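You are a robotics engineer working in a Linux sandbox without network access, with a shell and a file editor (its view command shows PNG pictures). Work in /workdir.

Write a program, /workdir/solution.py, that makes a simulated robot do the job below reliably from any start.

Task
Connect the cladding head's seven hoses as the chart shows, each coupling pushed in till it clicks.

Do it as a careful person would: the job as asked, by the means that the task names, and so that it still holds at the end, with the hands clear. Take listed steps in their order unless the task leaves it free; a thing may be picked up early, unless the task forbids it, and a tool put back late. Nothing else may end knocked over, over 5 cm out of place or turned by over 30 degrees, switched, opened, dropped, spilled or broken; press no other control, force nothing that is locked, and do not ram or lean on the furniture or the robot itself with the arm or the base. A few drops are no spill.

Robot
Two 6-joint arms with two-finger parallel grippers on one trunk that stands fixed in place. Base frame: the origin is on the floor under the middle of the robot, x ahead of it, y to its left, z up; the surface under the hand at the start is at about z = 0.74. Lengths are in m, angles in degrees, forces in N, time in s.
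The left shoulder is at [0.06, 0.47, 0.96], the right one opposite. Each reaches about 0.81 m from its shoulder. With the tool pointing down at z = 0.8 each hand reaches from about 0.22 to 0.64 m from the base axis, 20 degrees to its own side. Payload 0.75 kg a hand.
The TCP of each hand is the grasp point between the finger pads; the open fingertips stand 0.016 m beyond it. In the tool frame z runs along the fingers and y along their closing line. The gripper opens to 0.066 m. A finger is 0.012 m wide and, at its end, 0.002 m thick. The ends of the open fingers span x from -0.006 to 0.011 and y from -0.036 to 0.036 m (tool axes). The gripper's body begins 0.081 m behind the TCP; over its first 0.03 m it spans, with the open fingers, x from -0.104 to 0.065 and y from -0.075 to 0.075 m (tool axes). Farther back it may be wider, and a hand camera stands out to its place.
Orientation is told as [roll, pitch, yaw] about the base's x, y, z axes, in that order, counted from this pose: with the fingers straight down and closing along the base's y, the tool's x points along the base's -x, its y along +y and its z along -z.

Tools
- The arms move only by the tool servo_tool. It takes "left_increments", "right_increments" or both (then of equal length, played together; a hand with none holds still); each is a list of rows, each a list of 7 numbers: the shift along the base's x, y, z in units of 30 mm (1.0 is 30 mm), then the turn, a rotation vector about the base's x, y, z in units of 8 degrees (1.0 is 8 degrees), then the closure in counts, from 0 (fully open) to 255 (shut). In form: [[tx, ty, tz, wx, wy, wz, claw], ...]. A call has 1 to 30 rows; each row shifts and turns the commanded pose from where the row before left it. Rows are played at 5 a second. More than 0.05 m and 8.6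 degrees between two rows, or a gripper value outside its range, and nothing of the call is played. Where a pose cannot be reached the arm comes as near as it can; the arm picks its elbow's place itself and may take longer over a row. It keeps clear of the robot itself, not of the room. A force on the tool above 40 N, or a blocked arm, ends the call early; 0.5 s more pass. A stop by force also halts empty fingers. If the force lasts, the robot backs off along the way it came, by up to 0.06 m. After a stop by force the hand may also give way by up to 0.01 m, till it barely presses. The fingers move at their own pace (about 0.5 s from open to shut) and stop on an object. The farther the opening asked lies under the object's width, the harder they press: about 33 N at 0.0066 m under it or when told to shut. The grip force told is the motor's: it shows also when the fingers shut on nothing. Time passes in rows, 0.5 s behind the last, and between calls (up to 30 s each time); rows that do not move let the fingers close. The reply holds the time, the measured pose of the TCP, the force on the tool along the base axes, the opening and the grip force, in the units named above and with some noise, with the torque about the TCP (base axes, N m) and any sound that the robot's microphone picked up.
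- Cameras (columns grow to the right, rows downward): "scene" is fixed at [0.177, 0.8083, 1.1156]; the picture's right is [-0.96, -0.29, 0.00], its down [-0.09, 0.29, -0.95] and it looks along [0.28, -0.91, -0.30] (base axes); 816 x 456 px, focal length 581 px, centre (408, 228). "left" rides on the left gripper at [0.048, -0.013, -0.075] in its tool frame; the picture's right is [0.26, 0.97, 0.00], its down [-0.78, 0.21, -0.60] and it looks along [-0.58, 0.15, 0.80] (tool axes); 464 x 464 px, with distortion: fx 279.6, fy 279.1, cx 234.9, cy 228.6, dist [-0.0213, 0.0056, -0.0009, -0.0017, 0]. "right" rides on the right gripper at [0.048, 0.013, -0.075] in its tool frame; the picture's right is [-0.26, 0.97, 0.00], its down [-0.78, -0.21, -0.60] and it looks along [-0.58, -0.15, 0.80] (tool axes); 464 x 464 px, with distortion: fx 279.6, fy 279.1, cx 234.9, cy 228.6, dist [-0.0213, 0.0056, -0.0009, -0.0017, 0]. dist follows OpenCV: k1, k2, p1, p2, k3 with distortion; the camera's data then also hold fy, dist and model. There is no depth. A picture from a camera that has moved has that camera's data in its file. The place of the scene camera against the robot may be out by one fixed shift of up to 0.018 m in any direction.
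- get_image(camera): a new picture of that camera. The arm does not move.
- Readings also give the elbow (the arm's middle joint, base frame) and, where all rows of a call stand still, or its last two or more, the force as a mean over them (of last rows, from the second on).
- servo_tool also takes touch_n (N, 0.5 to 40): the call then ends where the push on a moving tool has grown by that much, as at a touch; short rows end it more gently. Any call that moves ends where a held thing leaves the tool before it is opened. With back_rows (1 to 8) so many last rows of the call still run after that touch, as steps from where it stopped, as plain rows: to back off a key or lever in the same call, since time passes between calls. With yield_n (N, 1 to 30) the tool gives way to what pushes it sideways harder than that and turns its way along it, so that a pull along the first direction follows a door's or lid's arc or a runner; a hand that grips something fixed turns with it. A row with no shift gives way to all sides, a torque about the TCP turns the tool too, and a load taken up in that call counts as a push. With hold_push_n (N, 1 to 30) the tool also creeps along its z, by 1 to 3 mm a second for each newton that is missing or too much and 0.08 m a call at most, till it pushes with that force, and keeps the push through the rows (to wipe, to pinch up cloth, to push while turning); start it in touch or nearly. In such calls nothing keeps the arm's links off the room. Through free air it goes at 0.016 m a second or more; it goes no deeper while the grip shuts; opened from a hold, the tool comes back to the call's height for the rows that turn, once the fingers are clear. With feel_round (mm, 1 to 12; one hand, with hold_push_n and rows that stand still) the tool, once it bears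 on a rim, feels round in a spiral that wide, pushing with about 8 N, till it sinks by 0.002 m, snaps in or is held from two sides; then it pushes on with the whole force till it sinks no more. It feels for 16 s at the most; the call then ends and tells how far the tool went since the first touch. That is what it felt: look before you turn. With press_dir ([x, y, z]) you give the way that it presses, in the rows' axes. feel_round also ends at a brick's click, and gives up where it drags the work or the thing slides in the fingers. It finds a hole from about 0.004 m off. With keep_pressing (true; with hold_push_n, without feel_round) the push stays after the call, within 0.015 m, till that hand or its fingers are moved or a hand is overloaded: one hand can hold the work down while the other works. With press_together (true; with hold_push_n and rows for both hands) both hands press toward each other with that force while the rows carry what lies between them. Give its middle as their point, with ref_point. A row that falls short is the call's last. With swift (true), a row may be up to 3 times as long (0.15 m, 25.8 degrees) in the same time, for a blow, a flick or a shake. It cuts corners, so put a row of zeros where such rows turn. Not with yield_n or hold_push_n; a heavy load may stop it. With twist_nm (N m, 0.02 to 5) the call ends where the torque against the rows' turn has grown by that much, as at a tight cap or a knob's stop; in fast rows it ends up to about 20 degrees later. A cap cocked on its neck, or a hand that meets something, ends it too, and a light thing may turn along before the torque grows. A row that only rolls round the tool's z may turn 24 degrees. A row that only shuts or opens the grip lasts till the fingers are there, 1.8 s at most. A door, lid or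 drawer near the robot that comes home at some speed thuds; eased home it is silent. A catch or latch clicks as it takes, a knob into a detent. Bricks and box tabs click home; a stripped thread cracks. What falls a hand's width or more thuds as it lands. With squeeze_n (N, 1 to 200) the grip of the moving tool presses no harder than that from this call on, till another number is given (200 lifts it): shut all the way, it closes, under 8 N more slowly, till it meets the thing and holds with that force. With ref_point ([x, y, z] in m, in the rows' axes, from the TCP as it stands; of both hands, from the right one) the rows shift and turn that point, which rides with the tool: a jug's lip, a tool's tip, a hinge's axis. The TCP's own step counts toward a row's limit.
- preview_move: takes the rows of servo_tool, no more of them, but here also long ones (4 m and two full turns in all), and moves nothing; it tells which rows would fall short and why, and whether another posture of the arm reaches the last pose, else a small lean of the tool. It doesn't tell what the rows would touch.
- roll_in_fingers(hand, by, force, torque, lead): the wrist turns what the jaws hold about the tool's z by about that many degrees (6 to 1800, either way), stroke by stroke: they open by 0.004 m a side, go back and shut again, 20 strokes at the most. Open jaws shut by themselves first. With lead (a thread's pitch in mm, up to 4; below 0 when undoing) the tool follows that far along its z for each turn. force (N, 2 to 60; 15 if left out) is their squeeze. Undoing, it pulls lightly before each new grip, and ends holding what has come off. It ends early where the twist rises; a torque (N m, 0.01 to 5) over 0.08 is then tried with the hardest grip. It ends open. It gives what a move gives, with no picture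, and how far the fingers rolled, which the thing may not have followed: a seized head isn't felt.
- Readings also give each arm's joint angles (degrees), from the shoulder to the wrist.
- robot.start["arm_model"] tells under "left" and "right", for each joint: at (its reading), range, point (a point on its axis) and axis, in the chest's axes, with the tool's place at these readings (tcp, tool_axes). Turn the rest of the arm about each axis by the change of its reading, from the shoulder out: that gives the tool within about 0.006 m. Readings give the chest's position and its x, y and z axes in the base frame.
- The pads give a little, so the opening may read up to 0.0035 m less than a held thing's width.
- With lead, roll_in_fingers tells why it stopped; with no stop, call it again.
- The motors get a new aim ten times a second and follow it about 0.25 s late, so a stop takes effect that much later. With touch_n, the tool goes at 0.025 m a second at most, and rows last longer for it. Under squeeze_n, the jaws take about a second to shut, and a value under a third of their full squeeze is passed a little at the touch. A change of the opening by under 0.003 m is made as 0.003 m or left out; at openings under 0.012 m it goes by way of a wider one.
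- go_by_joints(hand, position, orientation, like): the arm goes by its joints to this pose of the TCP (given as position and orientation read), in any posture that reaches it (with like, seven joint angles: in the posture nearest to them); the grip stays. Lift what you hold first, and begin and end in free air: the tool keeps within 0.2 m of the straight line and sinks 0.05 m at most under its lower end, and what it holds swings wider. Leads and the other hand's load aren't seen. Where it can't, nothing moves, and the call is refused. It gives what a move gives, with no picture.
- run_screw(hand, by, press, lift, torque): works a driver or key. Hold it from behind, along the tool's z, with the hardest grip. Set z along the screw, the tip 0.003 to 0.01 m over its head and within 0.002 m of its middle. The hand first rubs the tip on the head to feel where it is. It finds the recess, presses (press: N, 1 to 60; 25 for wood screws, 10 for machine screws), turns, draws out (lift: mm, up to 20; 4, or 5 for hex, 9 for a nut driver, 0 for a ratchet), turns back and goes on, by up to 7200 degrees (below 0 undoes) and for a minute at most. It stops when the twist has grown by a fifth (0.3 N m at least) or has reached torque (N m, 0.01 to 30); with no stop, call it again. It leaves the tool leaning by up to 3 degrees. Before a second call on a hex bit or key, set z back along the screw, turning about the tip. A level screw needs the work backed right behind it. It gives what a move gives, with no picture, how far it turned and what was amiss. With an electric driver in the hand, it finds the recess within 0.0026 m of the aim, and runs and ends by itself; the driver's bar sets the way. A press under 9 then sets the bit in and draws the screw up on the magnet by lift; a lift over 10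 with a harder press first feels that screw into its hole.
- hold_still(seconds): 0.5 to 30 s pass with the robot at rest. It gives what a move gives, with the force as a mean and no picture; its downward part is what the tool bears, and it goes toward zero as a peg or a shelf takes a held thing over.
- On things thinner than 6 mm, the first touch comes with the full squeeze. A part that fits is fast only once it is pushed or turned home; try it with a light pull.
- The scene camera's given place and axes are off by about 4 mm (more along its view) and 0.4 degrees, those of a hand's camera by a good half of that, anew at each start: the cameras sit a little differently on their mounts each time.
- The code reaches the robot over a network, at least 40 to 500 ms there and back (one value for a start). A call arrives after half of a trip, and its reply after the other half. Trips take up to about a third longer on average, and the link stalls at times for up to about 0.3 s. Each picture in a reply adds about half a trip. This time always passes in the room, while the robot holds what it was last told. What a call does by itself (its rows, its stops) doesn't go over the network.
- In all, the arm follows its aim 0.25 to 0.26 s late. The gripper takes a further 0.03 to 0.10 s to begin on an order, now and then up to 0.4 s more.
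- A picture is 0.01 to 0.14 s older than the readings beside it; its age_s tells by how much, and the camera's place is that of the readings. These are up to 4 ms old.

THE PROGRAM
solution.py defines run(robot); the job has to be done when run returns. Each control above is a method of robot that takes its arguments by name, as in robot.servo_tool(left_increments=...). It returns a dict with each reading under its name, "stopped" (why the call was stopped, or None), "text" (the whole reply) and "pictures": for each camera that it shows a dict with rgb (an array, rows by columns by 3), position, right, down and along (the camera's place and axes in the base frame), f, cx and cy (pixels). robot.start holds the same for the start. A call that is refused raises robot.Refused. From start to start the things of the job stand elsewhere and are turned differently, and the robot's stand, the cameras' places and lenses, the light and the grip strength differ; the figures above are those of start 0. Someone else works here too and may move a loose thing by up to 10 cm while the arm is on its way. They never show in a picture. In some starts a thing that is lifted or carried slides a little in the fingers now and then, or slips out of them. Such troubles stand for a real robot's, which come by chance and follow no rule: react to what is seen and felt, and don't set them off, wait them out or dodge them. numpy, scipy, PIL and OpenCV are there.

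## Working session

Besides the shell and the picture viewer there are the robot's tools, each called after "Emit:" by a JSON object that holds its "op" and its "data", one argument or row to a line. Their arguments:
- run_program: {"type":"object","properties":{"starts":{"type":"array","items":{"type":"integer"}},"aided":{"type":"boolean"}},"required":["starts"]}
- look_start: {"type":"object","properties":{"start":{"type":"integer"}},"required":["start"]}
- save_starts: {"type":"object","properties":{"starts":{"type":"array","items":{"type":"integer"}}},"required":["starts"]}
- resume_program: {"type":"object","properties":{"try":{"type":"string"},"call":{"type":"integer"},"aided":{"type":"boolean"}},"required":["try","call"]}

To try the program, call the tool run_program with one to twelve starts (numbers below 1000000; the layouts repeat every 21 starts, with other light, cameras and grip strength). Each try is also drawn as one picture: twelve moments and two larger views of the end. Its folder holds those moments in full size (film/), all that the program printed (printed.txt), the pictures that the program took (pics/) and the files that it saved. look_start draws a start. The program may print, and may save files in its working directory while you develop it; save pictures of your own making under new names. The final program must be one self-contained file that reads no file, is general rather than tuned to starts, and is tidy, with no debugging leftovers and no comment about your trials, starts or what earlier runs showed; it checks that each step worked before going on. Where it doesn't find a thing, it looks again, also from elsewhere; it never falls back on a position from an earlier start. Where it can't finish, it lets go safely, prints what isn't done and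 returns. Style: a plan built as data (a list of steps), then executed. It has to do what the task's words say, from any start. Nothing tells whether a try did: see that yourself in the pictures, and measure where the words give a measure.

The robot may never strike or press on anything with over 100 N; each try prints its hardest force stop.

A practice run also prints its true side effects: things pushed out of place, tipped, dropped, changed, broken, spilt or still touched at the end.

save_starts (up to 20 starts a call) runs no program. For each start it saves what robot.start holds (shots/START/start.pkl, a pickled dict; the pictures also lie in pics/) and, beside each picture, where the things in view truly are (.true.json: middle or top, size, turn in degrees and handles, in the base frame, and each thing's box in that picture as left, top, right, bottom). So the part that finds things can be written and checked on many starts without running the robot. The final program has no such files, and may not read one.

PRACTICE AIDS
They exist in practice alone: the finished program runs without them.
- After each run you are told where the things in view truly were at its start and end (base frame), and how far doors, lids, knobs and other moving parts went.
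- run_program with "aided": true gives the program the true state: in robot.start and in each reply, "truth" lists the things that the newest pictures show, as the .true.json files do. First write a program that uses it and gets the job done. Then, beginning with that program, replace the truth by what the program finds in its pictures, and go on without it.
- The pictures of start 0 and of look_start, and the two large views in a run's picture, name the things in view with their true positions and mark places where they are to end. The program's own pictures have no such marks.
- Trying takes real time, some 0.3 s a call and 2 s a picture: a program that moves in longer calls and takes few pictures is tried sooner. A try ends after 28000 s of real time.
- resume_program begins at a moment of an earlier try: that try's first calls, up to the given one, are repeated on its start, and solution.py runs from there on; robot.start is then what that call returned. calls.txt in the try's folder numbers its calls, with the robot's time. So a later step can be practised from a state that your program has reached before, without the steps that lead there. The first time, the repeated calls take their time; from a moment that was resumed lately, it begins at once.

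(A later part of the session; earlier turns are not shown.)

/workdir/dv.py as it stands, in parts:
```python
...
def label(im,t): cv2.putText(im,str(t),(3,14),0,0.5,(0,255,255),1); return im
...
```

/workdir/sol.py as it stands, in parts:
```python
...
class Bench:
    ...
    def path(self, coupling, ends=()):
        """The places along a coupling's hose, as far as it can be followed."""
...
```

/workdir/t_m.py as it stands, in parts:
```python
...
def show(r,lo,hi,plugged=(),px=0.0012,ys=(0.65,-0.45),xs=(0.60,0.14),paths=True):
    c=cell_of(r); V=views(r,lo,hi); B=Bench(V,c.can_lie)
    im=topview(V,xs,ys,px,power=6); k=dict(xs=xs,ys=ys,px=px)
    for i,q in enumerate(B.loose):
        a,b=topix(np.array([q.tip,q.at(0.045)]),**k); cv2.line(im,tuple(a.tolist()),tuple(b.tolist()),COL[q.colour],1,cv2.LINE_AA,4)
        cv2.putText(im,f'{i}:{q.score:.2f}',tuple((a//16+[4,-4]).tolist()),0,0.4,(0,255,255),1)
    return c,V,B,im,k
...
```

```bash
cd /workdir && cat parts/p90_plan.py build.py dev.py resume.py
```

```text
# ---------------------------------------------------------------- the steps

PASSING_COST = 8.0


@dataclass(eq=False)
class Hose:
    """A line of the chart, with what helps to know its hose's free end once the other is plugged."""
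    colour: str
    ports: tuple
    others: list = field(default_factory=list)  # the couplings as they lay before it was lifted
    free_end: Coupling = None  # about where its free end should lie

    def __str__(self):
        return f"the {self.colour} hose from {self.ports[0]} to {self.ports[1]}"

    def count(self, ports):
        return sum(port in ports for port in self.ports)


def doubt(cell, coupling):
    """A cost for a coupling that is ill seen, or that a hand has failed to take up."""
    misses = sum(missed.colour == coupling.colour and missed.gap(coupling) < 0.015 for missed in cell.missed)
    return 6.0 * misses + 10.0 * (coupling.score < TRUSTED)


def fetch_costs(cell, coupling, grasp):
    """For each hand: what it costs to get a coupling into it, and the hand that has to take it up."""
    direct = {hand: grasp_pose(cell, hand, coupling, grasp)[0] for hand in cell.hands.values()}
    return {hand: min((direct[hand], hand), (direct[cell.other(hand)] + PASSING_COST, cell.other(hand)),
                      key=lambda option: option[0]) for hand in direct}


def beginnings(cell, hose):
    """The ways to begin a hose: cost, port, hand, and the side on which its free end is laid."""
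    options = []
    for (port, last), side in itertools.product((hose.ports, hose.ports[::-1]), (1, -1)):
        y = cell.ports[port][1]
        for hand, cost in plug_costs(cell, port).items():
            if np.isfinite(cost):
                cost += 0.5 * max(pose[0] for pose in laying(hand, USUAL_HOLD, y, side))
                cost += 3 * (side * (cell.ports[last][1] - y) < 0) + 20 * (abs(y + side * 0.2) > 0.54)
            if np.isfinite(cost):
                fetch = fetch_costs(cell, landing(y, side), OPEN_GRASP)
                cost += min(fetch[taker][0] + more for taker, more in plug_costs(cell, last).items())
                options.append((cost, port, hand, side))
    return options


def start_first_end(cell, hose, attempt):
    """Starts one end of a loose hose in one of its ports, or passes it to the hand that can."""
    if any(other.colour == hose.colour and other.count(cell.plugged) == 1 for other in cell.hoses):
        raise Trouble("a hose of the same colour has to be finished first")
    bench, options, ways = cell.survey(closely=attempt > 2), [], beginnings(cell, hose)
    for coupling in bench.of_colour(hose.colour):
        grasp, curl = find_grasp(coupling, bench.clutter), bench.curl(coupling)
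        fetch = fetch_costs(cell, coupling, grasp)
        options += [(cost + fetch[hand][0] + doubt(cell, coupling) + 2.5 * (curl != side),
                     coupling, grasp, fetch[hand][1], port, hand, side) for cost, port, hand, side in ways]
    options = [option for option in options if np.isfinite(option[0])]
    if not options:
        raise Trouble(f"no loose {hose.colour} coupling can be taken up")
    cost, coupling, grasp, giver, port, hand, side = min(options, key=lambda option: option[0])
    note("FIRST", hose.colour, port, hand.name, "side", side, "curl", bench.curl(coupling), "giver", giver.name, "cost", round(cost, 1), "at", coupling.tip, "of", len(bench.of_colour(hose.colour)))
    held = take_up(cell, giver, coupling, grasp)
    if giver is hand:
        hose.others, hose.free_end = bench.loose, landing(cell.ports[port][1], side)
        hang_and_lay(hand, held, cell.ports[port][1], side)
        start_in(cell, hand, held, port)
    else:
        place = passing_place(giver, bench)
        hang_and_lay(giver, held, place.tip[1] + giver.side * 0.03, giver.side)
        put_down(giver, held, place)


def find_free_end(cell, hose, bench):
    """The loose coupling that is on the same hose as the plugged one, or None where that isn't clear."""
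    plugged = cell.seated(next(port for port in hose.ports if port in cell.plugged), hose.colour)
    costs = bench.mates(plugged)
    for coupling in costs:
        unmoved = any(other.colour == hose.colour and other.gap(coupling) < 0.006 for other in hose.others)
        costs[coupling] += (15.0 * unmoved + 8.0 * (coupling.score < TRUSTED)
                            + min(6.0, np.linalg.norm(coupling.tip - hose.free_end.tip) / 0.025))
    order = sorted(costs, key=costs.get)
    note("mates", [(c.tip[:2].round(3).tolist(), float(round(costs[c], 1)), float(round(bench.way(c, plugged)[0], 1))) for c in order[:2]], len(costs))
    if sum(other.colour == hose.colour and other.count(cell.plugged) < 2 for other in cell.hoses) == 1:
        return min(order, key=lambda coupling: costs[coupling] + doubt(cell, coupling), default=None)
    best, second = (sorted(costs.values()) + [np.inf] * 2)[:2]
    return order[0] if best < 32 and second > best + 6 else None


def start_second_end(cell, hose, attempt):
    """Starts the free end of a begun hose in its other port, or passes it to the hand that can."""
    port = next(port for port in hose.ports if port not in cell.plugged)
    bench = cell.survey(closely=attempt > 0)
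    coupling = find_free_end(cell, hose, bench)
    if coupling is None:
        raise Trouble("the hose's free end can't be made out")
    hose.free_end, grasp = coupling, find_grasp(coupling, bench.clutter)
    fetch = fetch_costs(cell, coupling, grasp)
    costs = {hand: fetch[hand][0] + cost for hand, cost in plug_costs(cell, port).items()}
    hand = min(costs, key=costs.get)
    giver = fetch[hand][1]
    note("SECOND", hose.colour, port, hand.name, "giver", giver.name, "cost", round(costs[hand], 1), "at", coupling.tip, round(np.degrees(yaw_of(coupling.axis))))
    if np.isinf(costs[hand]):
        raise Trouble("the hose's free end can't be taken up")
    held = take_up(cell, giver, coupling, grasp)
    if giver is hand:
        carry(hand, held, cell.ports[port][1])
        start_in(cell, hand, held, port)
    else:
        hose.free_end = passing_place(giver, bench)
        carry(giver, held, hose.free_end.tip[1])
        put_down(giver, held, hose.free_end)


def click_in(cell, hose, attempt):
    """Pushes a hose's started coupling home."""
    port = next(port for port in hose.ports if port in cell.plugged and port not in cell.clicked)
    near = [hand for hand in cell.hands.values() if np.linalg.norm(hand.p - cell.plugged[port].at(MIDDLE)) < 0.025]
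    if not near:
        cell.heard.discard("snap")
    hand = near[0] if near else come_over(cell, port, attempt)
    cell.doubtful[port] = hose.colour
    if "snap" not in cell.heard:
        push_home(cell, hand, port)
    del cell.doubtful[port]
    cell.clicked.add(port)
    cell.checked = False
    note("PLUGGED", port)
    hand.rise()


def check_ports(cell, _attempt):
    cell.doubtful.update({port: coupling.colour for port, coupling in cell.plugged.items()})
    cell.inspect()
    cell.checked = True


def clear_hands(cell, _attempt):
    for hand in cell.hands.values():
        let_go(cell, hand)
        cell.rest(hand)


# ---------------------------------------------------------------- the plan

ROUNDS = 3
MOST_TROUBLES = 45


@dataclass
class Step:
    title: str
    act: Callable[[int], None]  # is given the number of the attempt
    done: Callable[[], bool]
    ready: Callable[[], bool] = lambda: True
    attempts: int = 3


def hoses_on_chart(letters):
    """The hoses in the order of work: the green one lies among the white ones, and long spans go under short ones."""
    white = sorted(zip("1234", letters), key=lambda ports: PORT_NAMES.index(ports[0]) - PORT_NAMES.index(ports[1]))
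    return [Hose("green", ("ARGON", "GAS")), *(Hose("white", ports) for ports in white),
            Hose("blue", ("COLD", "IN")), Hose("red", ("WARM", "OUT"))]


def hose_steps(cell, hose):
    def started():
        return hose.count(cell.plugged)

    def home():
        return hose.count(cell.clicked)
    return [
        Step(f"start one end of {hose}", partial(start_first_end, cell, hose), lambda: started() > 0, attempts=6),
        Step(f"click in one end of {hose}", partial(click_in, cell, hose), lambda: home() > 0,
             ready=lambda: started() > 0),
        Step(f"start the other end of {hose}", partial(start_second_end, cell, hose), lambda: started() == 2,
             ready=lambda: started() == 1 and home() == 1, attempts=6),
        Step(f"click in the other end of {hose}", partial(click_in, cell, hose), lambda: home() == 2,
             ready=lambda: started() == 2),
    ]


def make_plan(cell):
    cell.hoses = hoses_on_chart(cell.letters)
    return [*(step for hose in cell.hoses for step in hose_steps(cell, hose)),
            Step("look that every coupling sits in its port", partial(check_ports, cell), lambda: cell.checked),
            Step("take the hands clear", partial(clear_hands, cell),
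                 lambda: all(cell.resting(hand) for hand in cell.hands.values()))]


def execute(cell, plan):
    """Works through a plan, again where steps are left over, and gives those that stay undone."""
    troubles = 0
    for _, step in itertools.product(range(ROUNDS), plan):
        for attempt in range(step.attempts):
            if step.done() or not step.ready() or troubles >= MOST_TROUBLES:
                break
            try:
                step.act(attempt)
            except Trouble as trouble:
                troubles += 1
                print(f"{step.title}: {trouble}")
                note("TROUBLE", trouble)
                for hand in cell.hands.values():
                    let_go(cell, hand)
                with contextlib.suppress(Trouble):
                    cell.inspect()
    return [step for step in plan if not step.done()]


def run(robot):
    cell = Cell(robot)
    undone = execute(cell, [Step("find the ports and read the chart", cell.gauge_arms,
                                 lambda: cell.letters is not None, attempts=2)])
    undone = undone or execute(cell, make_plan(cell))
    for step in undone:
        print("Not done:", step.title)
    if not undone:
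        print("All seven hoses are connected.")
import glob,textwrap,sys,re
def source(extra='',strip=False):
    s=''.join(open(f).read() for f in sorted(glob.glob('/workdir/parts/p*.py')))
    s=s.replace('@@INK@@','\n'.join(textwrap.wrap(open('/workdir/parts/ink.b64').read(),100)))
    if strip: s=''.join(l for l in s.splitlines(True) if not re.match(r'\s*(note|keep)\(',l))
    return s.rstrip()+'\n'+extra
if __name__=='__main__':
    open('/workdir/sol.py','w').write(source('\n\ndef note(*a): NOTES and print(*a)\nNOTES = False\n'))
    if len(sys.argv)>1: open('/workdir/solution.py','w').write(source(strip=True) if sys.argv[1]=='final' else source('\n\n'+open(sys.argv[1]).read()))
exec(open('/workdir/devhook.py').read())
_run = run
def run(robot):
    _run(Spy(robot)); note('END')
# dev: rebuilds a Cell at a call of an earlier run
import glob, re
def resumed(robot, run, call):
    d = sorted(glob.glob(f'/workdir/runs/{run}*'))[0]; C = pickle.load(open(d + '/cal.pkl', 'rb'))
    now = robot.start; robot.start = C['start']; cell = Cell(robot); CALLS[0] = call
    for h in HANDS: cell.models[h].errors = C['errors'][h]; cell.hands[h].open_free = C['free'][h].astype(np.float32)
    cell.row = C['row']; cell.along = heading(cell.row[2]); cell.ports = dict(zip(PORT_NAMES, port_places(cell.row))); cell.letters = C['letters']
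    with open(d + '/log.pkl', 'rb') as f:
        while True:
            n, name, kw, rep = pickle.load(f)
            if name == 'servo_tool':
                k = cell.hands['left' if 'left_increments' in kw else 'right']
                for row in kw[f'{k.name}_increments']:
                    k.aim = k.aim[0] + 0.03 * np.array(row[:3]), turn(np.radians(8 * np.array(row[3:6]))) @ k.aim[1]
                    k.opening = OPEN * (1 - row[6] / 255)
                k.take_readings(rep); k.heard = ''
                if k.stopped or 'feel_round' in kw: k.aim = k.told
            if n >= call: break
    for line in open(d + '/notes.txt'):
        m = re.match(r'\[(\d+) .*PLUGGED (\w+)', line)
        if m and int(m[1]) <= call: cell.plugged[m[2]] = {'IN': 'blue', 'COLD': 'blue', 'OUT': 'red', 'WARM': 'red', 'GAS': 'green', 'ARGON': 'green'}.get(m[2], 'white')
    pickle.dump(C, open('cal.pkl', 'wb'))
    return cell
```

```bash
cd /workdir && cat devhook.py dv.py t_m.py ev.sh t_stat.py t_trk.py; cat parts/p30_ports.py; ls runs | tail -15
```

```text
# ---- development logging (not part of the final program)
import pickle, time, os
np.set_printoptions(precision=4, suppress=True, linewidth=200)
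T0 = time.time(); CALLS = [0]; TRUTH = [None]; CLOCK = [0]
def note(*a):
    with open('notes.txt', 'a') as f: print(f'[{CALLS[0]} {CLOCK[0]:.0f}s {time.time()-T0:.0f}r]', *a, file=f)
class Spy:
    def __init__(s, robot): s.robot = robot; s.start = robot.start; s.Refused = robot.Refused
    def __getattr__(s, name):
        def call(**kw):
            r = getattr(s.robot, name)(**kw); CALLS[0] += 1
            if 'clock' in r: CLOCK[0] = r['clock']
            with open('log.pkl', 'ab') as f: pickle.dump((CALLS[0], name, kw, {k: x for k, x in r.items() if k not in ('pictures', 'truth')}), f)
            if r.get('truth'): TRUTH[0] = r['truth']
            extra = [l for l in r['text'].split('\n') if not l.startswith(('left', 'right', 'chest', 'clock', 'taken', 'stops so far'))]
            if extra or r.get('stopped'): note('   >>', r.get('stopped'), extra)
            return r
        return call
_look = Hand.look
def look(self, *a, **k):
    v = _look(self, *a, **k); os.makedirs('v', exist_ok=True); v.n = CALLS[0]
    d = {k: x for k, x in v.__dict__.items() if k not in ('grey', 'free', 'rgb', 'paints', 'shares')}
    d.update(png=cv2.imencode('.png', v.rgb[..., ::-1])[1], truth=TRUTH[0], width=self.width, opening=self.opening)
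    pickle.dump(d, open(f'v/{CALLS[0]:04d}.pkl', 'wb')); return v
Hand.look = look
def keep(cell):
    pickle.dump(dict(errors={h: m.errors for h, m in cell.models.items()}, row=cell.row, letters=cell.letters,
                     free={h: k.open_free.astype(np.uint8) for h, k in cell.hands.items()}, start={k: v for k, v in cell.hands['left'].robot.start.items()}), open('cal.pkl', 'wb'))
from sol import *
import pickle,glob
from mont import mont
np.set_printoptions(precision=4,suppress=True,linewidth=180)
def rundir(r): return sorted(glob.glob(f'/workdir/runs/{r}*'))[0] if not r.startswith('/') else r
def cal(r): return pickle.load(open(rundir(r)+'/cal.pkl','rb'))
def views(r,lo=0,hi=99999,place=True):
    C=cal(r); M={h:ArmModel(C['start'],h) for h in HANDS}; out=[]
    for h in HANDS: M[h].errors=C['errors'][h]
    for f in sorted(glob.glob(rundir(r)+'/v/*.pkl')):
        if not lo<=int(f[-8:-4])<=hi: continue
        d=pickle.load(open(f,'rb')); v=View.__new__(View); v.__dict__.update(d); v.paints=v.shares=None
        v.rgb=np.ascontiguousarray(cv2.imdecode(d['png'],1)[...,::-1]); v.grey=cv2.cvtColor(v.rgb,cv2.COLOR_RGB2GRAY).astype(np.float32)
        v.free=C['free'][v.hand].astype(np.float32) if d['opening']==OPEN else np.ones(v.grey.shape,np.float32)
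        if place: M[v.hand].place(v)
        out.append(v)
    return out
def bgr(v): 
    im=np.ascontiguousarray(v.rgb[...,::-1]).copy(); return im
def label(im,t): cv2.putText(im,str(t),(3,14),0,0.5,(0,255,255),1); return im
def log(r):
    out=[]
    with open(rundir(r)+'/log.pkl','rb') as f:
        while True:
            try: out.append(pickle.load(f))
            except EOFError: return out
COL={'white':(255,0,255),'red':(0,255,255),'green':(0,0,255),'blue':(0,255,0)}
def draw(im,v,c,scale=1,org=(0,0),col=None,r=1):
    for p in v.project(outline(c.tip,c.axis,v.p)[0]): cv2.circle(im,tuple(np.round(((p-org+0.5)*scale-0.5)*16).astype(int).tolist()),r*16,col or COL[c.colour],-1,cv2.LINE_AA,4)
    return im
def crop(v,c,half=0.04,size=240):
    uv=v.project(c.at(0.022)); h=int(half*280/np.linalg.norm(c.tip-v.p)); o=np.round(uv-h).astype(int)
    big=cv2.copyMakeBorder(bgr(v),300,300,300,300,0); im=cv2.resize(big[o[1]+300:o[1]+300+2*h,o[0]+300:o[0]+300+2*h],(size,size),interpolation=cv2.INTER_CUBIC)
    return draw(im,v,c,size/(2*h),o)
def topview(V,xs=(0.62,0.1),ys=(0.75,-0.75),px=0.002,z=0.744,power=4):
    y,x=np.meshgrid(np.arange(*ys,-px),np.arange(*xs,-px)); X=np.stack([x,y,0*x+z],-1); A=0;B=0
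    for v in V:
        uv=v.project(X); d=np.linalg.norm(X-v.p,axis=-1); c=np.clip((v.p-X)@UP/d,0,1)
        w=(sample(v.free,uv)>0.99)*(c/d**2)**power; A=A+sample(v.rgb.astype(np.float32),uv)*w[...,None]; B=B+w
    return np.ascontiguousarray((A/(B[...,None]+1e-20))[...,::-1]).astype(np.uint8)
def topix(P,xs=(0.62,0.1),ys=(0.75,-0.75),px=0.002): P=np.atleast_2d(P); return np.round(np.c_[(ys[0]-P[:,1])/px,(xs[0]-P[:,0])/px]*16).astype(np.int32)
from t_p import *
def show(r,lo,hi,plugged=(),px=0.0012,ys=(0.65,-0.45),xs=(0.60,0.14),paths=True):
    c=cell_of(r); V=views(r,lo,hi); B=Bench(V,c.can_lie)
    im=topview(V,xs,ys,px,power=6); k=dict(xs=xs,ys=ys,px=px)
    for i,q in enumerate(B.loose):
        a,b=topix(np.array([q.tip,q.at(0.045)]),**k); cv2.line(im,tuple(a.tolist()),tuple(b.tolist()),COL[q.colour],1,cv2.LINE_AA,4)
        cv2.putText(im,f'{i}:{q.score:.2f}',tuple((a//16+[4,-4]).tolist()),0,0.4,(0,255,255),1)
    return c,V,B,im,k
if __name__=='__main__':
    import sys
    r,lo,hi=sys.argv[1],int(sys.argv[2]),int(sys.argv[3])
    c,V,B,im,k=show(r,lo,hi)
    for i,q in enumerate(B.loose): print(i,q.colour,q.tip.round(3),round(np.degrees(yaw_of(q.axis))),round(q.score,2))
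    cv2.imwrite('tmp/a.png',im)
#!/bin/bash
# events of a run: ev.sh 014_start1 [from] [to]
grep -E "FIRST|SECOND|TROUBLE|PLUGGED|mates|END|DRAG|pop|stopped" /workdir/runs/$1/notes.txt | sed -E 's/ [0-9]+r\]/]/; s/np.float64//g' | cut -c1-${4:-170} | sed -n "${2:-1},${3:-999}p"
import sys,re,glob,numpy as np,collections
ent=collections.Counter(); snaps=collections.Counter(); loads=[]; spare=[]; dep=[]; regr=collections.Counter()
for d in sorted(sum([glob.glob(f'/workdir/runs/{a}*') for a in sys.argv[1:]],[])):
    n=0; g=0; rk=0; L=[]
    for l in open(d+'/notes.txt'):
        if 'FIRST' in l or 'SECOND' in l: n=g=rk=0; L=[]
        if 'entered?' in l: n+=1
        if 'regrip' in l: g+=1
        m=re.search(r'(push|rock) \[([^\]]*)\] \[([^\]]*)\] spare (\S+) ?(\w*)',l)
        if m:
            rk+=m[1]=='rock'; L.append((-float(m[3].split()[0]),float(m[4])))
            if m[5]: snaps[m[1],min(rk,5)]+=1; loads.append(max(x[0] for x in L)); spare.append(min(x[1] for x in L))
        if 'PLUGGED' in l: ent[n]+=1; regr[g]+=1
        if 'blocked' in l: snaps['blocked']+=1
        if 'pop' in l: snaps['pop']+=1
print('entries',sorted(ent.items()),'regrips',sorted(regr.items())); print(dict(snaps)); print('load',np.percentile(loads,[0,10,50,90,100]),'spare',np.percentile(spare,[0,5,25,50]))
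import sys,re
from t_m import *
def held_at(r,n):
    h=None
    for l in open(rundir(r)+'/notes.txt'):
        if int(l.split()[0][1:])>n: break
        m=re.search(r'take \w+ (\w+)',l)
        if m: col=m[1]
        m=re.search(r'held \S+ \[([^\]]*)\] \[([^\]]*)\] (\S+)',l)
        if m: h=Coupling(col,np.array(m[1].split(),float)/1000,unit(np.array(m[2].split(),float)),float(m[3]))
    return h
def pic(v,*cs,size=300,half=60):
    uv=v.project(cs[0].at(0.02)); o=np.round(uv-half).astype(int)
    im=cv2.resize(bgr(v)[o[1]:o[1]+2*half,o[0]:o[0]+2*half],(size,size),interpolation=cv2.INTER_CUBIC)
    for c,col in zip(cs,((0,255,0),(255,0,255))): draw(im,v,c,size/(2*half),o,col)
    return im
if __name__=='__main__':
    ims=[]
    for s,n in ((1,515),(4,443),(5,419),(5,532),(6,452),(6,748),(10,539),(10,650)):
        r=f'022_start{s}'; v=views(r,n,n)[0]; h=held_at(r,n); t=track(v,h)
        ims.append(label(pic(v,h.in_base(*v.tool),t.in_base(*v.tool)),f'{s}:{n} {t.score:.2f}'))
    cv2.imwrite('tmp/a.png',np.vstack([np.hstack(ims[:4]),np.hstack(ims[4:])]))
# ---------------------------------------------------------------- the row of ports

PORT_Z = 0.7775
PORT_NAMES = ["1", "2", "3", "4", "A", "B", "C", "D", "IN", "OUT", "GAS", "COLD", "WARM", "ARGON"]
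PORT_OFFSETS = np.arange(14) * 0.038 + np.repeat([0.0, 0.054, 0.108], [4, 7, 3])
HOLE = cv2.GaussianBlur((np.hypot(*np.mgrid[-12:13, -12:13]) > 6.8).astype(np.float32), (0, 0), 1.2)
HOLE_PIXEL = 0.0005


def port_places(row):
    """The mouths of the ports in a row whose first one is at x, y and whose bores run along yaw."""
    return np.array([row[0], row[1], PORT_Z]) + PORT_OFFSETS[:, None] * heading(row[2] - np.pi / 2)


def face_grid(centre, yaw, half_width, half_height):
    across, down = np.meshgrid(np.arange(-half_width, half_width + 1), np.arange(-half_height, half_height + 1))
    return centre + HOLE_PIXEL * (across[..., None] * heading(yaw - np.pi / 2) - down[..., None] * UP)


def hole_scores(view, grid):
    """How much each place of a grid on the blocks' front looks like an empty port."""
    uv = view.project(grid)
    seen = cv2.erode((sample(view.free, uv) > 0.99).astype(np.uint8), np.ones(HOLE.shape))[12:-12, 12:-12]
    return cv2.matchTemplate(sample(view.grey, uv), HOLE, cv2.TM_CCOEFF_NORMED) * seen


def find_hole(view, centre, yaw, reach):
    """The pixel of an empty port within reach of where it should be, or None."""
    n = int(reach / HOLE_PIXEL)
    x, y, score = peak(hole_scores(view, face_grid(centre, yaw, n + 12, n + 12)))
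    if score < 0.75:
        return None
    return view.project(centre + HOLE_PIXEL * ((x - n) * heading(yaw - np.pi / 2) - (y - n) * UP))


def find_row(views):
    """The row of ports that most sights of a hole agree with, and how many ports were seen."""
    origins, rays = [], []
    grid = face_grid(np.array([0.55, 0.0, PORT_Z]), 0.0, 1200, 120)
    for view in views:
        scores = hole_scores(view, grid)
        tops = (scores > 0.75) & (scores == cv2.dilate(scores, np.ones((15, 15))))
        for spot in grid[12:-12, 12:-12][tops]:
            if np.linalg.norm(spot - view.p) < 0.4:
                origins.append(view.p)
                rays.append(unit(spot - view.p))
    if len(rays) < 6:
        return None, 0
    origins, rays = np.array(origins), np.array(rays)
    spots = origins + rays * ((PORT_Z - origins[:, 2]) / np.minimum(rays[:, 2], -0.05))[:, None]
    best = (0, 0, None)
    for yaw in np.radians(np.arange(-12, 12.1, 0.5)):
        firsts = (spots[:, None] - PORT_OFFSETS[:, None] * heading(yaw - np.pi / 2)).reshape(-1, 3)
        apart = firsts[:, None] - firsts
        near = (np.abs(apart @ heading(yaw)) < 0.006) & (np.abs(apart @ heading(yaw + np.pi / 2)) < 0.005)
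        per_port = near.reshape(len(firsts), -1, 14).sum(1)
        votes = np.sqrt(per_port).sum(1)
        i = votes.argmax()
        if votes[i] > best[0]:
            best = (votes[i], np.count_nonzero(per_port[i]), np.r_[firsts[near[i]].mean(0)[:2], yaw])
    return best[2], best[1]


def gauge(models, sightings, row=None, holes=()):
    """Fits the arms' errors and the places of the chart and the ports to what was seen.

    sightings holds (view, pose in the chart's frame, covariance), holes (view, port, pixel).
    Returns the chart's place, the row of ports and how badly each sighting and hole fits."""
    views = {id(item[0]): item[0] for item in (*sightings, *holes)}
    torques = {key: models[view.hand].weight_torques(view.joints) for key, view in views.items()}
    weights = [np.linalg.inv(np.linalg.cholesky(covariance)) for _, _, covariance in sightings]
    guesses = []
    for view, (p, R), _ in sightings:
        axes = view.told[1] @ R.T
        guesses.append([*(view.told[0] - axes @ p)[:2], yaw_of(axes[:, 2])])

    def errors_of(x, hand):
        return ERROR_MEAN + ERROR_SPREAD * x[6:].reshape(2, -1)[HANDS.index(hand)]

    def misfits(x):
        cameras = {}
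        for key, view in views.items():
            model, errors = models[view.hand], errors_of(x, view.hand)
            tool = model.chain(view.joints + model.offsets(torques[key], errors))
            cameras[key] = model.camera_on(*tool[:2], errors)
        (corner, axes), ports = chart_frame(x[:3]), port_places(x[3:6])
        rows = []
        for (view, (p, R), _), weight in zip(sightings, weights):
            at, looks = cameras[id(view)]
            rows.append(weight @ np.r_[(at - corner) @ axes - p, cv2.Rodrigues(axes.T @ looks @ R.T)[0].ravel()])
        return rows + [(view.project(ports[port], cameras[id(view)]) - uv) / 0.6 for view, port, uv in holes]

    first = np.r_[np.median(guesses, 0), np.zeros(3) if row is None else row]
    x = np.r_[first, np.zeros(2 * len(ERROR_MEAN))]
    trust = np.ones(len(sightings) + len(holes))

    def weighted(x):
        return np.concatenate([rows * t for rows, t in zip(misfits(x), trust)] + [x[:6] - first, x[6:]])
    for _ in range(4):
        x = least_squares(weighted, x, max_nfev=4, x_scale="jac").x
        badness = np.array([np.sqrt(np.mean(rows ** 2)) for rows in misfits(x)])
        trust = 1 / np.sqrt(1 + (badness / max(2.0, 1.5 * np.median(badness))) ** 4)
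    for hand in HANDS:
        models[hand].errors = errors_of(x, hand)
    return x[:3], x[3:6], badness


019_start2
020_start2
021_start2
022_start0
022_start1
022_start10
022_start2
022_start20
022_start3
022_start4
022_start5
022_start6
022_start7
022_start8
022_start9
```

```bash
cd /workdir && for s in 4 5 7 8; do echo == $s; grep -E "FIRST|SECOND|TROUBLE|PLUGGED|mates|EMPTY" runs/022_start$s/notes.txt | cut -c1-190 | head -60; done
```

```text
== 4
[41 49s 63r] FIRST green GAS right side -1 curl -1 giver left cost 8.5 at [0.4966 0.1277 0.7469] of 2
[68 80s 107r] FIRST green GAS right side -1 curl -1 giver right cost 0.8 at [ 0.4026 -0.0408  0.7463] of 2
[110 126s 191r] PLUGGED GAS
[122 137s 203r] mates [([0.257, -0.318], 6.6, 4.3)] 1
[122 137s 203r] SECOND green ARGON right giver right cost 0.3 at [ 0.2573 -0.3185  0.7463] -111
[182 196s 299r] PLUGGED ARGON
[194 208s 312r] FIRST white 2 left side -1 curl -1 giver left cost 3.3 at [0.5205 0.2342 0.7464] of 8
[236 253s 384r] PLUGGED 2
[248 264s 402r] mates [([0.322, 0.065], 4.9, 3.5), ([0.446, 0.343], 46.0, 40.0)] 6
[248 264s 402r] SECOND white D left giver left cost 3.2 at [0.3221 0.065  0.7472] -97
[290 312s 479r] PLUGGED D
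[302 323s 492r] FIRST white 1 left side -1 curl -1 giver left cost 1.5 at [0.4462 0.343  0.7463] of 6
[360 381s 575r] PLUGGED 1
[372 393s 586r] mates [([0.3, 0.12], 12.7, 11.9), ([0.443, -0.191], 55.4, 40.0)] 5
[372 393s 586r] SECOND white B left giver left cost 1.3 at [0.2997 0.1197 0.747 ] -103
[414 441s 659r] PLUGGED B
[426 453s 671r] FIRST white C right side -1 curl -1 giver right cost 9.1 at [ 0.4437 -0.1914  0.747 ] of 4
[443 475s 716r] TROUBLE the coupling has shifted too far in the fingers
[458 491s 741r] FIRST white 4 left side -1 curl -1 giver left cost 6.6 at [ 0.4306 -0.056   0.7465] of 4
[499 533s 807r] PLUGGED 4
[511 545s 818r] mates [([0.276, 0.027], 4.5, 3.1), ([0.483, -0.081], 56.0, 40.0)] 3
[511 545s 818r] SECOND white C left giver left cost 2.2 at [0.2757 0.0268 0.7467] -109
[552 593s 891r] PLUGGED C
[564 604s 902r] FIRST white 3 left side -1 curl -1 giver left cost 8.5 at [ 0.4827 -0.0817  0.7471] of 2
[624 664s 999r] PLUGGED 3
[636 676s 1010r] mates [] 0
[636 676s 1010r] TROUBLE the hose's free end can't be made out
[660 694s 1028r] mates [([0.516, 0.326], 31.0, 40.0), ([0.507, 0.318], 45.0, 40.0)] 2
[660 694s 1028r] SECOND white A left giver left cost inf at [0.516  0.3258 0.7471] 55
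[660 694s 1028r] TROUBLE the hose's free end can't be taken up
[684 714s 1046r] mates [([0.506, 0.318], 33.5, 40.0)] 1
[684 714s 1046r] SECOND white A left giver left cost inf at [0.5063 0.3183 0.7472] 151
[684 714s 1046r] TROUBLE the hose's free end can't be taken up
[708 733s 1064r] mates [([0.515, 0.325], 25.4, 40.0)] 1
[708 733s 1064r] SECOND white A left giver left cost inf at [0.5151 0.3253 0.7472] 55
[708 733s 1064r] TROUBLE the hose's free end can't be taken up
[732 753s 1082r] mates [([0.515, 0.326], 25.0, 40.0), ([0.506, 0.318], 39.5, 40.0)] 2
[732 753s 1082r] SECOND white A left giver left cost inf at [0.5147 0.3258 0.7471] 56
[732 753s 1082r] TROUBLE the hose's free end can't be taken up
[756 772s 1099r] mates [([0.507, 0.319], 33.4, 40.0)] 1
[756 772s 1099r] SECOND white A left giver left cost inf at [0.5067 0.3187 0.7472] 152
[756 772s 1099r] TROUBLE the hose's free end can't be taken up
[766 781s 1108r] FIRST blue COLD right side 1 curl 1 giver right cost 2.8 at [ 0.4847 -0.1845  0.7464] of 2
[807 824s 1168r] PLUGGED COLD
[819 836s 1177r] mates [([0.249, -0.03], 10.6, 8.2)] 1
[819 836s 1178r] SECOND blue IN right giver right cost 2.1 at [ 0.2494 -0.0297  0.7469] 110
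[861 884s 1237r] PLUGGED IN
[873 896s 1247r] FIRST red OUT right side -1 curl -1 giver right cost 2.4 at [ 0.4895 -0.335   0.7466] of 2
[914 941s 1309r] PLUGGED OUT
[926 953s 1319r] mates [([0.297, -0.296], 3.3, 1.7)] 1
[926 953s 1319r] SECOND red WARM right giver right cost 0.3 at [ 0.297  -0.2962  0.7467] -102
[970 1001s 1389r] PLUGGED WARM
[1011 1041s 1424r] mates [] 0
[1011 1041s 1424r] TROUBLE the hose's free end can't be made out
[1035 1059s 1442r] mates [([0.506, 0.318], 33.0, 40.0)] 1
[1035 1059s 1442r] SECOND white A left giver left cost inf at [0.5064 0.3183 0.7472] 151
[1035 1059s 1442r] TROUBLE the hose's free end can't be taken up
[1059 1079s 1461r] mates [([0.506, 0.318], 33.0, 40.0)] 1
[1059 1079s 1461r] SECOND white A left giver left cost inf at [0.5061 0.3181 0.7473] 153
[1059 1079s 1461r] TROUBLE the hose's free end can't be taken up
== 5
[41 50s 67r] FIRST green ARGON right side 1 curl 1 giver right cost 0.9 at [0.4477 0.0104 0.7467] of 2
[100 108s 166r] PLUGGED ARGON
[112 120s 178r] mates [([0.299, -0.176], 3.1, 1.9)] 1
[112 120s 178r] SECOND green GAS right giver right cost 0.7 at [ 0.2993 -0.1762  0.7472] 81
[153 162s 242r] PLUGGED GAS
[165 173s 255r] FIRST white D right side 1 curl 1 giver right cost 2.4 at [ 0.506  -0.1062  0.7466] of 9
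[210 226s 337r] PLUGGED D
[222 237s 352r] mates [([0.279, 0.119], 6.1, 4.0), ([0.485, -0.248], 46.0, 40.0)] 8
[222 237s 352r] SECOND white 2 left giver left cost 0.1 at [0.2793 0.1191 0.7465] 105
[278 288s 444r] PLUGGED 2
[290 300s 457r] FIRST white B left side 1 curl 1 giver left cost 4.0 at [0.5282 0.2316 0.7464] of 7
[332 349s 530r] PLUGGED B
[344 360s 541r] mates [([0.292, 0.197], 6.6, 4.8), ([0.486, -0.248], 46.0, 40.0)] 6
[344 360s 541r] SECOND white 1 left giver left cost 3.8 at [0.2919 0.1969 0.7466] 88
[387 404s 608r] PLUGGED 1
[399 415s 618r] FIRST white C right side 1 curl 1 giver right cost 5.3 at [ 0.4115 -0.3116  0.7466] of 5
[419 442s 678r] TROUBLE the coupling has shifted too far in the fingers
[434 458s 700r] FIRST white C right side 1 curl 1 giver right cost 4.3 at [ 0.4381 -0.0784  0.7472] of 4
[478 510s 787r] PLUGGED C
[490 521s 797r] mates [([0.304, 0.152], 4.6, 3.1), ([0.527, 0.149], 38.2, 6.9)] 3
[490 521s 797r] SECOND white 4 left giver left cost 2.1 at [0.3036 0.1525 0.747 ] 99
[532 560s 859r] TROUBLE the coupling has shifted too far in the fingers
[538 567s 871r] EMPTY 4
[563 587s 890r] mates [([0.391, 0.129], 9.5, 5.9), ([0.526, 0.148], 39.5, 8.0)] 3
[563 587s 890r] SECOND white 4 left giver left cost 3.8 at [0.3908 0.1287 0.7472] 65
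[648 668s 1024r] TROUBLE the coupling did not click
[651 671s 1026r] EMPTY 4
[651 671s 1026r] TROUBLE a hose of the same colour has to be finished first
[651 671s 1026r] TROUBLE a hose of the same colour has to be finished first
[651 671s 1026r] TROUBLE a hose of the same colour has to be finished first
[651 671s 1026r] TROUBLE a hose of the same colour has to be finished first
[651 671s 1026r] TROUBLE a hose of the same colour has to be finished first
[651 671s 1026r] TROUBLE a hose of the same colour has to be finished first
[662 681s 1035r] FIRST blue IN right side -1 curl -1 giver right cost 2.2 at [ 0.5206 -0.2077  0.7463] of 2
[704 726s 1098r] PLUGGED IN
[716 737s 1107r] mates [([0.319, -0.369], 7.8, 5.9)] 1
[716 737s 1107r] SECOND blue COLD right giver right cost 0.2 at [ 0.3185 -0.3686  0.7466] -90
[760 784s 1173r] PLUGGED COLD
[772 795s 1183r] FIRST red WARM right side 1 curl 1 giver right cost 1.2 at [ 0.4119 -0.4683  0.7467] of 2
[831 854s 1263r] PLUGGED WARM
[843 866s 1273r] mates [([0.257, -0.166], 5.5, 3.4)] 1
[843 866s 1273r] SECOND red OUT right giver right cost 0.3 at [ 0.257  -0.1661  0.7466] 110
[887 913s 1338r] PLUGGED OUT
[924 949s 1367r] mates [([0.517, 0.079], 10.1, 4.7), ([0.527, 0.149], 38.1, 6.5)] 3
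[924 949s 1367r] SECOND white 4 left giver left cost 1.5 at [0.5167 0.0794 0.7467] 25
[967 990s 1432r] PLUGGED 4
[979 1001s 1443r] TROUBLE no loose white coupling can be taken up
[989 1010s 1452r] TROUBLE no loose white coupling can be taken up
[999 1019s 1460r] TROUBLE no loose white coupling can be taken up
[1023 1038s 1477r] TROUBLE no loose white coupling can be taken up
[1047 1058s 1495r] TROUBLE no loose white coupling can be taken up
[1071 1077s 1511r] TROUBLE no loose white coupling can be taken up
[1108 1112s 1538r] TROUBLE no loose white coupling can be taken up
[1118 1121s 1546r] TROUBLE no loose white coupling can be taken up
[1128 1130s 1554r] TROUBLE no loose white coupling can be taken up
[1152 1149s 1569r] TROUBLE no loose white coupling can be taken up
[1176 1168s 1585r] TROUBLE no loose white coupling can be taken up
[1200 1188s 1601r] TROUBLE no loose white coupling can be taken up
== 7
[41 48s 68r] FIRST green ARGON right side 1 curl 1 giver right cost 1.5 at [ 0.5007 -0.0479  0.7465] of 2
[86 98s 158r] PLUGGED ARGON
[98 111s 170r] mates [([0.293, -0.185], 3.1, 2.0)] 1
[98 111s 170r] SECOND green GAS right giver right cost 0.3 at [ 0.2928 -0.1849  0.747 ] 98
[110 127s 187r] TROUBLE the coupling slipped out of the fingers
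[137 151s 209r] mates [([0.304, -0.187], 7.0, 6.5)] 1
[137 151s 209r] SECOND green GAS right giver right cost 0.6 at [ 0.3039 -0.1868  0.7468] 96
[178 195s 274r] PLUGGED GAS
[190 206s 287r] FIRST white D right side 1 curl 1 giver right cost 3.7 at [ 0.4625 -0.1398  0.7468] of 8
[234 258s 372r] PLUGGED D
[246 269s 388r] mates [([0.546, -0.054], 20.8, 14.8), ([0.412, 0.053], 54.6, 40.0)] 7
[246 269s 388r] SECOND white 2 left giver left cost inf at [ 0.5463 -0.0538  0.7471] 45
[246 269s 388r] TROUBLE the hose's free end can't be taken up
[270 288s 412r] mates [([0.545, -0.052], 25.1, 25.3), ([0.5, -0.283], 54.9, 40.0)] 7
[270 288s 412r] SECOND white 2 left giver left cost inf at [ 0.5454 -0.0516  0.7473] 39
[270 288s 412r] TROUBLE the hose's free end can't be taken up
[294 309s 438r] mates [([0.545, -0.051], 16.2, 16.2), ([0.545, -0.056], 19.2, 19.1)] 9
[294 309s 438r] TROUBLE the hose's free end can't be made out
[318 329s 461r] mates [([0.546, -0.051], 17.9, 17.9), ([0.5, -0.283], 54.8, 40.0)] 7
[318 329s 461r] SECOND white 2 left giver left cost inf at [ 0.5457 -0.0511  0.7472] 39
[318 329s 461r] TROUBLE the hose's free end can't be taken up
[342 350s 484r] mates [([0.544, -0.051], 16.2, 16.1), ([0.5, -0.283], 55.2, 40.0)] 7
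[342 350s 484r] SECOND white 2 left giver left cost inf at [ 0.5444 -0.051   0.7473] 40
[342 350s 484r] TROUBLE the hose's free end can't be taken up
[366 370s 508r] mates [([0.547, -0.054], 25.2, 26.2), ([0.501, -0.283], 55.1, 40.0)] 7
[366 370s 508r] SECOND white 2 left giver left cost inf at [ 0.547  -0.0541  0.7471] 45
[366 370s 508r] TROUBLE the hose's free end can't be taken up
[366 370s 508r] TROUBLE a hose of the same colour has to be finished first
[366 370s 508r] TROUBLE a hose of the same colour has to be finished first
[366 370s 508r] TROUBLE a hose of the same colour has to be finished first
[366 370s 508r] TROUBLE a hose of the same colour has to be finished first
[366 370s 508r] TROUBLE a hose of the same colour has to be finished first
[366 370s 508r] TROUBLE a hose of the same colour has to be finished first
[366 370s 508r] TROUBLE a hose of the same colour has to be finished first
[366 370s 508r] TROUBLE a hose of the same colour has to be finished first
[366 370s 508r] TROUBLE a hose of the same colour has to be finished first
[366 370s 508r] TROUBLE a hose of the same colour has to be finished first
[366 370s 508r] TROUBLE a hose of the same colour has to be finished first
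[366 370s 508r] TROUBLE a hose of the same colour has to be finished first
[366 370s 508r] TROUBLE a hose of the same colour has to be finished first
[366 370s 508r] TROUBLE a hose of the same colour has to be finished first
[366 370s 508r] TROUBLE a hose of the same colour has to be finished first
[366 370s 508r] TROUBLE a hose of the same colour has to be finished first
[366 370s 508r] TROUBLE a hose of the same colour has to be finished first
[366 370s 508r] TROUBLE a hose of the same colour has to be finished first
[376 380s 520r] FIRST blue COLD right side 1 curl 1 giver right cost 0.5 at [ 0.4492 -0.2071  0.7464] of 2
[420 428s 596r] PLUGGED COLD
[432 440s 607r] mates [([0.274, -0.126], 16.6, 15.2)] 1
[432 440s 607r] SECOND blue IN right giver right cost 0.3 at [ 0.2741 -0.1264  0.7462] 106
[475 488s 676r] PLUGGED IN
[487 499s 686r] FIRST red WARM right side 1 curl 1 giver right cost 1.8 at [ 0.4524 -0.4155  0.7468] of 2
[532 550s 764r] PLUGGED WARM
[544 562s 774r] mates [([0.289, -0.159], 4.3, 3.4)] 1
[544 562s 774r] SECOND red OUT right giver right cost 0.3 at [ 0.2891 -0.1591  0.7468] 101
[587 610s 841r] PLUGGED OUT
[614 633s 863r] mates [([0.547, -0.054], 15.1, 15.0), ([0.5, -0.283], 54.7, 40.0)] 7
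[614 633s 863r] SECOND white 2 left giver left cost inf at [ 0.5473 -0.0538  0.7473] 45
[614 633s 863r] TROUBLE the hose's free end can't be taken up
[638 652s 883r] mates [([0.546, -0.051], 18.0, 17.9), ([0.5, -0.284], 55.0, 40.0)] 7
[638 652s 883r] SECOND white 2 left giver left cost inf at [ 0.5462 -0.0514  0.7474] 40
== 8
[41 51s 63r] FIRST green ARGON right side 1 curl 1 giver right cost 5.2 at [0.4402 0.0839 0.7467] of 2
[86 102s 148r] PLUGGED ARGON
[98 115s 161r] mates [([0.323, -0.064], 4.4, 3.1)] 1
[98 115s 161r] SECOND green GAS right giver right cost 1.3 at [ 0.3228 -0.0641  0.7466] 88
[140 164s 236r] PLUGGED GAS
[152 176s 249r] FIRST white 2 left side -1 curl -1 giver left cost 2.9 at [0.4993 0.2406 0.7464] of 8
[194 226s 329r] PLUGGED 2
[206 239s 346r] mates [([0.307, 0.077], 8.5, 7.2), ([0.425, 0.371], 46.0, 40.0)] 7
[206 239s 346r] SECOND white D left giver left cost 5.0 at [0.3068 0.0769 0.7471] -104
[248 292s 438r] PLUGGED D
[260 304s 451r] FIRST white B left side 1 curl 1 giver left cost 1.6 at [0.425  0.3711 0.7464] of 6
[302 354s 530r] PLUGGED B
[314 366s 541r] mates [([0.37, 0.197], 9.0, 5.5), ([0.518, -0.007], 27.5, 6.1)] 5
[314 366s 541r] SECOND white 1 left giver left cost 2.6 at [0.3699 0.1968 0.7467] 105
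[358 416s 620r] PLUGGED 1
[370 428s 632r] FIRST white C right side -1 curl -1 giver right cost 10.9 at [ 0.4705 -0.1965  0.7466] of 4
[416 487s 741r] PLUGGED C
[428 499s 752r] mates [([0.278, -0.143], 7.2, 5.9), ([0.518, -0.007], 31.8, 9.5)] 3
[428 499s 752r] SECOND white 4 left giver left cost 1.3 at [ 0.2776 -0.1435  0.7464] -96
[470 546s 840r] PLUGGED 4
[482 558s 852r] TROUBLE no loose white coupling can be taken up
[492 568s 862r] TROUBLE no loose white coupling can be taken up
[502 578s 871r] TROUBLE no loose white coupling can be taken up
[526 598s 891r] TROUBLE no loose white coupling can be taken up
[550 620s 911r] TROUBLE no loose white coupling can be taken up
[574 641s 931r] TROUBLE no loose white coupling can be taken up
[584 651s 940r] FIRST blue COLD right side 1 curl 1 giver right cost 3.6 at [ 0.4714 -0.1157  0.7467] of 2
[626 697s 1004r] PLUGGED COLD
[638 709s 1014r] mates [([0.275, 0.003], 3.3, 1.7)] 1
[638 709s 1014r] SECOND blue IN right giver right cost 2.3 at [0.2753 0.003  0.7466] 108
[681 760s 1080r] PLUGGED IN
[693 772s 1090r] FIRST red WARM right side 1 curl 1 giver right cost 4.2 at [ 0.5188 -0.334   0.7469] of 2
[738 824s 1159r] PLUGGED WARM
[750 837s 1169r] mates [([0.29, -0.039], 3.6, 2.5)] 1
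[750 837s 1169r] SECOND red OUT right giver right cost 1.5 at [ 0.2903 -0.0388  0.7465] 104
[809 899s 1253r] PLUGGED OUT
[848 942s 1285r] TROUBLE no loose white coupling can be taken up
[858 952s 1294r] TROUBLE no loose white coupling can be taken up
[868 961s 1303r] TROUBLE no loose white coupling can be taken up
[892 982s 1322r] TROUBLE no loose white coupling can be taken up
[916 1003s 1340r] TROUBLE no loose white coupling can be taken up
[940 1025s 1359r] TROUBLE no loose white coupling can be taken up
[952 1041s 1372r] TROUBLE no loose white coupling can be taken up
[962 1051s 1381r] TROUBLE no loose white coupling can be taken up
[972 1061s 1390r] TROUBLE no loose white coupling can be taken up
[996 1082s 1410r] TROUBLE no loose white coupling can be taken up
[1020 1103s 1428r] TROUBLE no loose white coupling can be taken up
[1044 1124s 1446r] TROUBLE no loose white coupling can be taken up
```

View /workdir/start0/pics/000_scene.png

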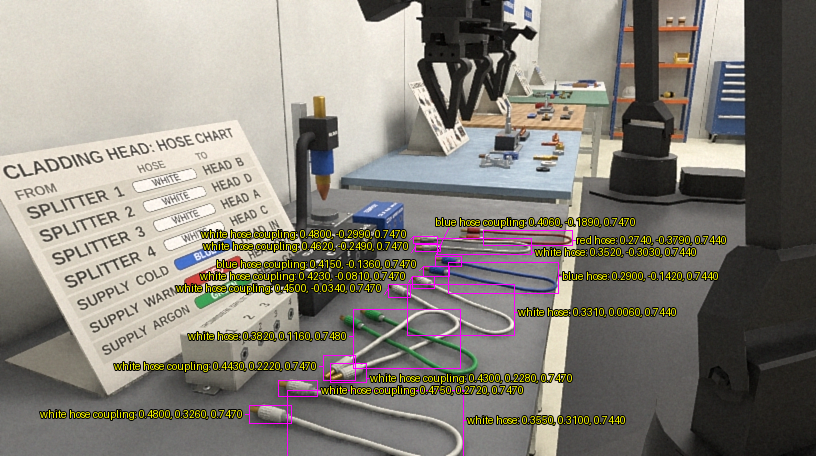

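```bash
cd /workdir && python3 build.py && cat t_p.py && cat > tmp/t7.py <<'E'
import sys; sys.path.insert(0,'/workdir')
from t_m import *
ims=[]
for r,lo,hi in (('022_start5',968,979),('022_start8',471,482),('022_start7',235,246),('022_start4',625,636)):
    c,V,B,im,k=show(r,lo,hi,px=0.0014,ys=(0.55,-0.45)); ims.append(label(im,r))
cv2.imwrite('tmp/a.png',np.vstack([np.hstack(ims[:2]),np.hstack(ims[2:])]))
E
python3 tmp/t7.py
```

```text
from dv import *
import time,sol
sol.NOTES=True
class R_: pass
def cell_of(r):
    C=cal(r); rb=R_(); rb.start=C['start']; c=Cell(rb)
    for h in HANDS: c.models[h].errors=C['errors'][h]; c.hands[h].open_free=C['free'][h].astype(np.float32)
    c.row=C['row']; c.along=heading(c.row[2]); c.ports=dict(zip(PORT_NAMES,port_places(c.row))); return c
```

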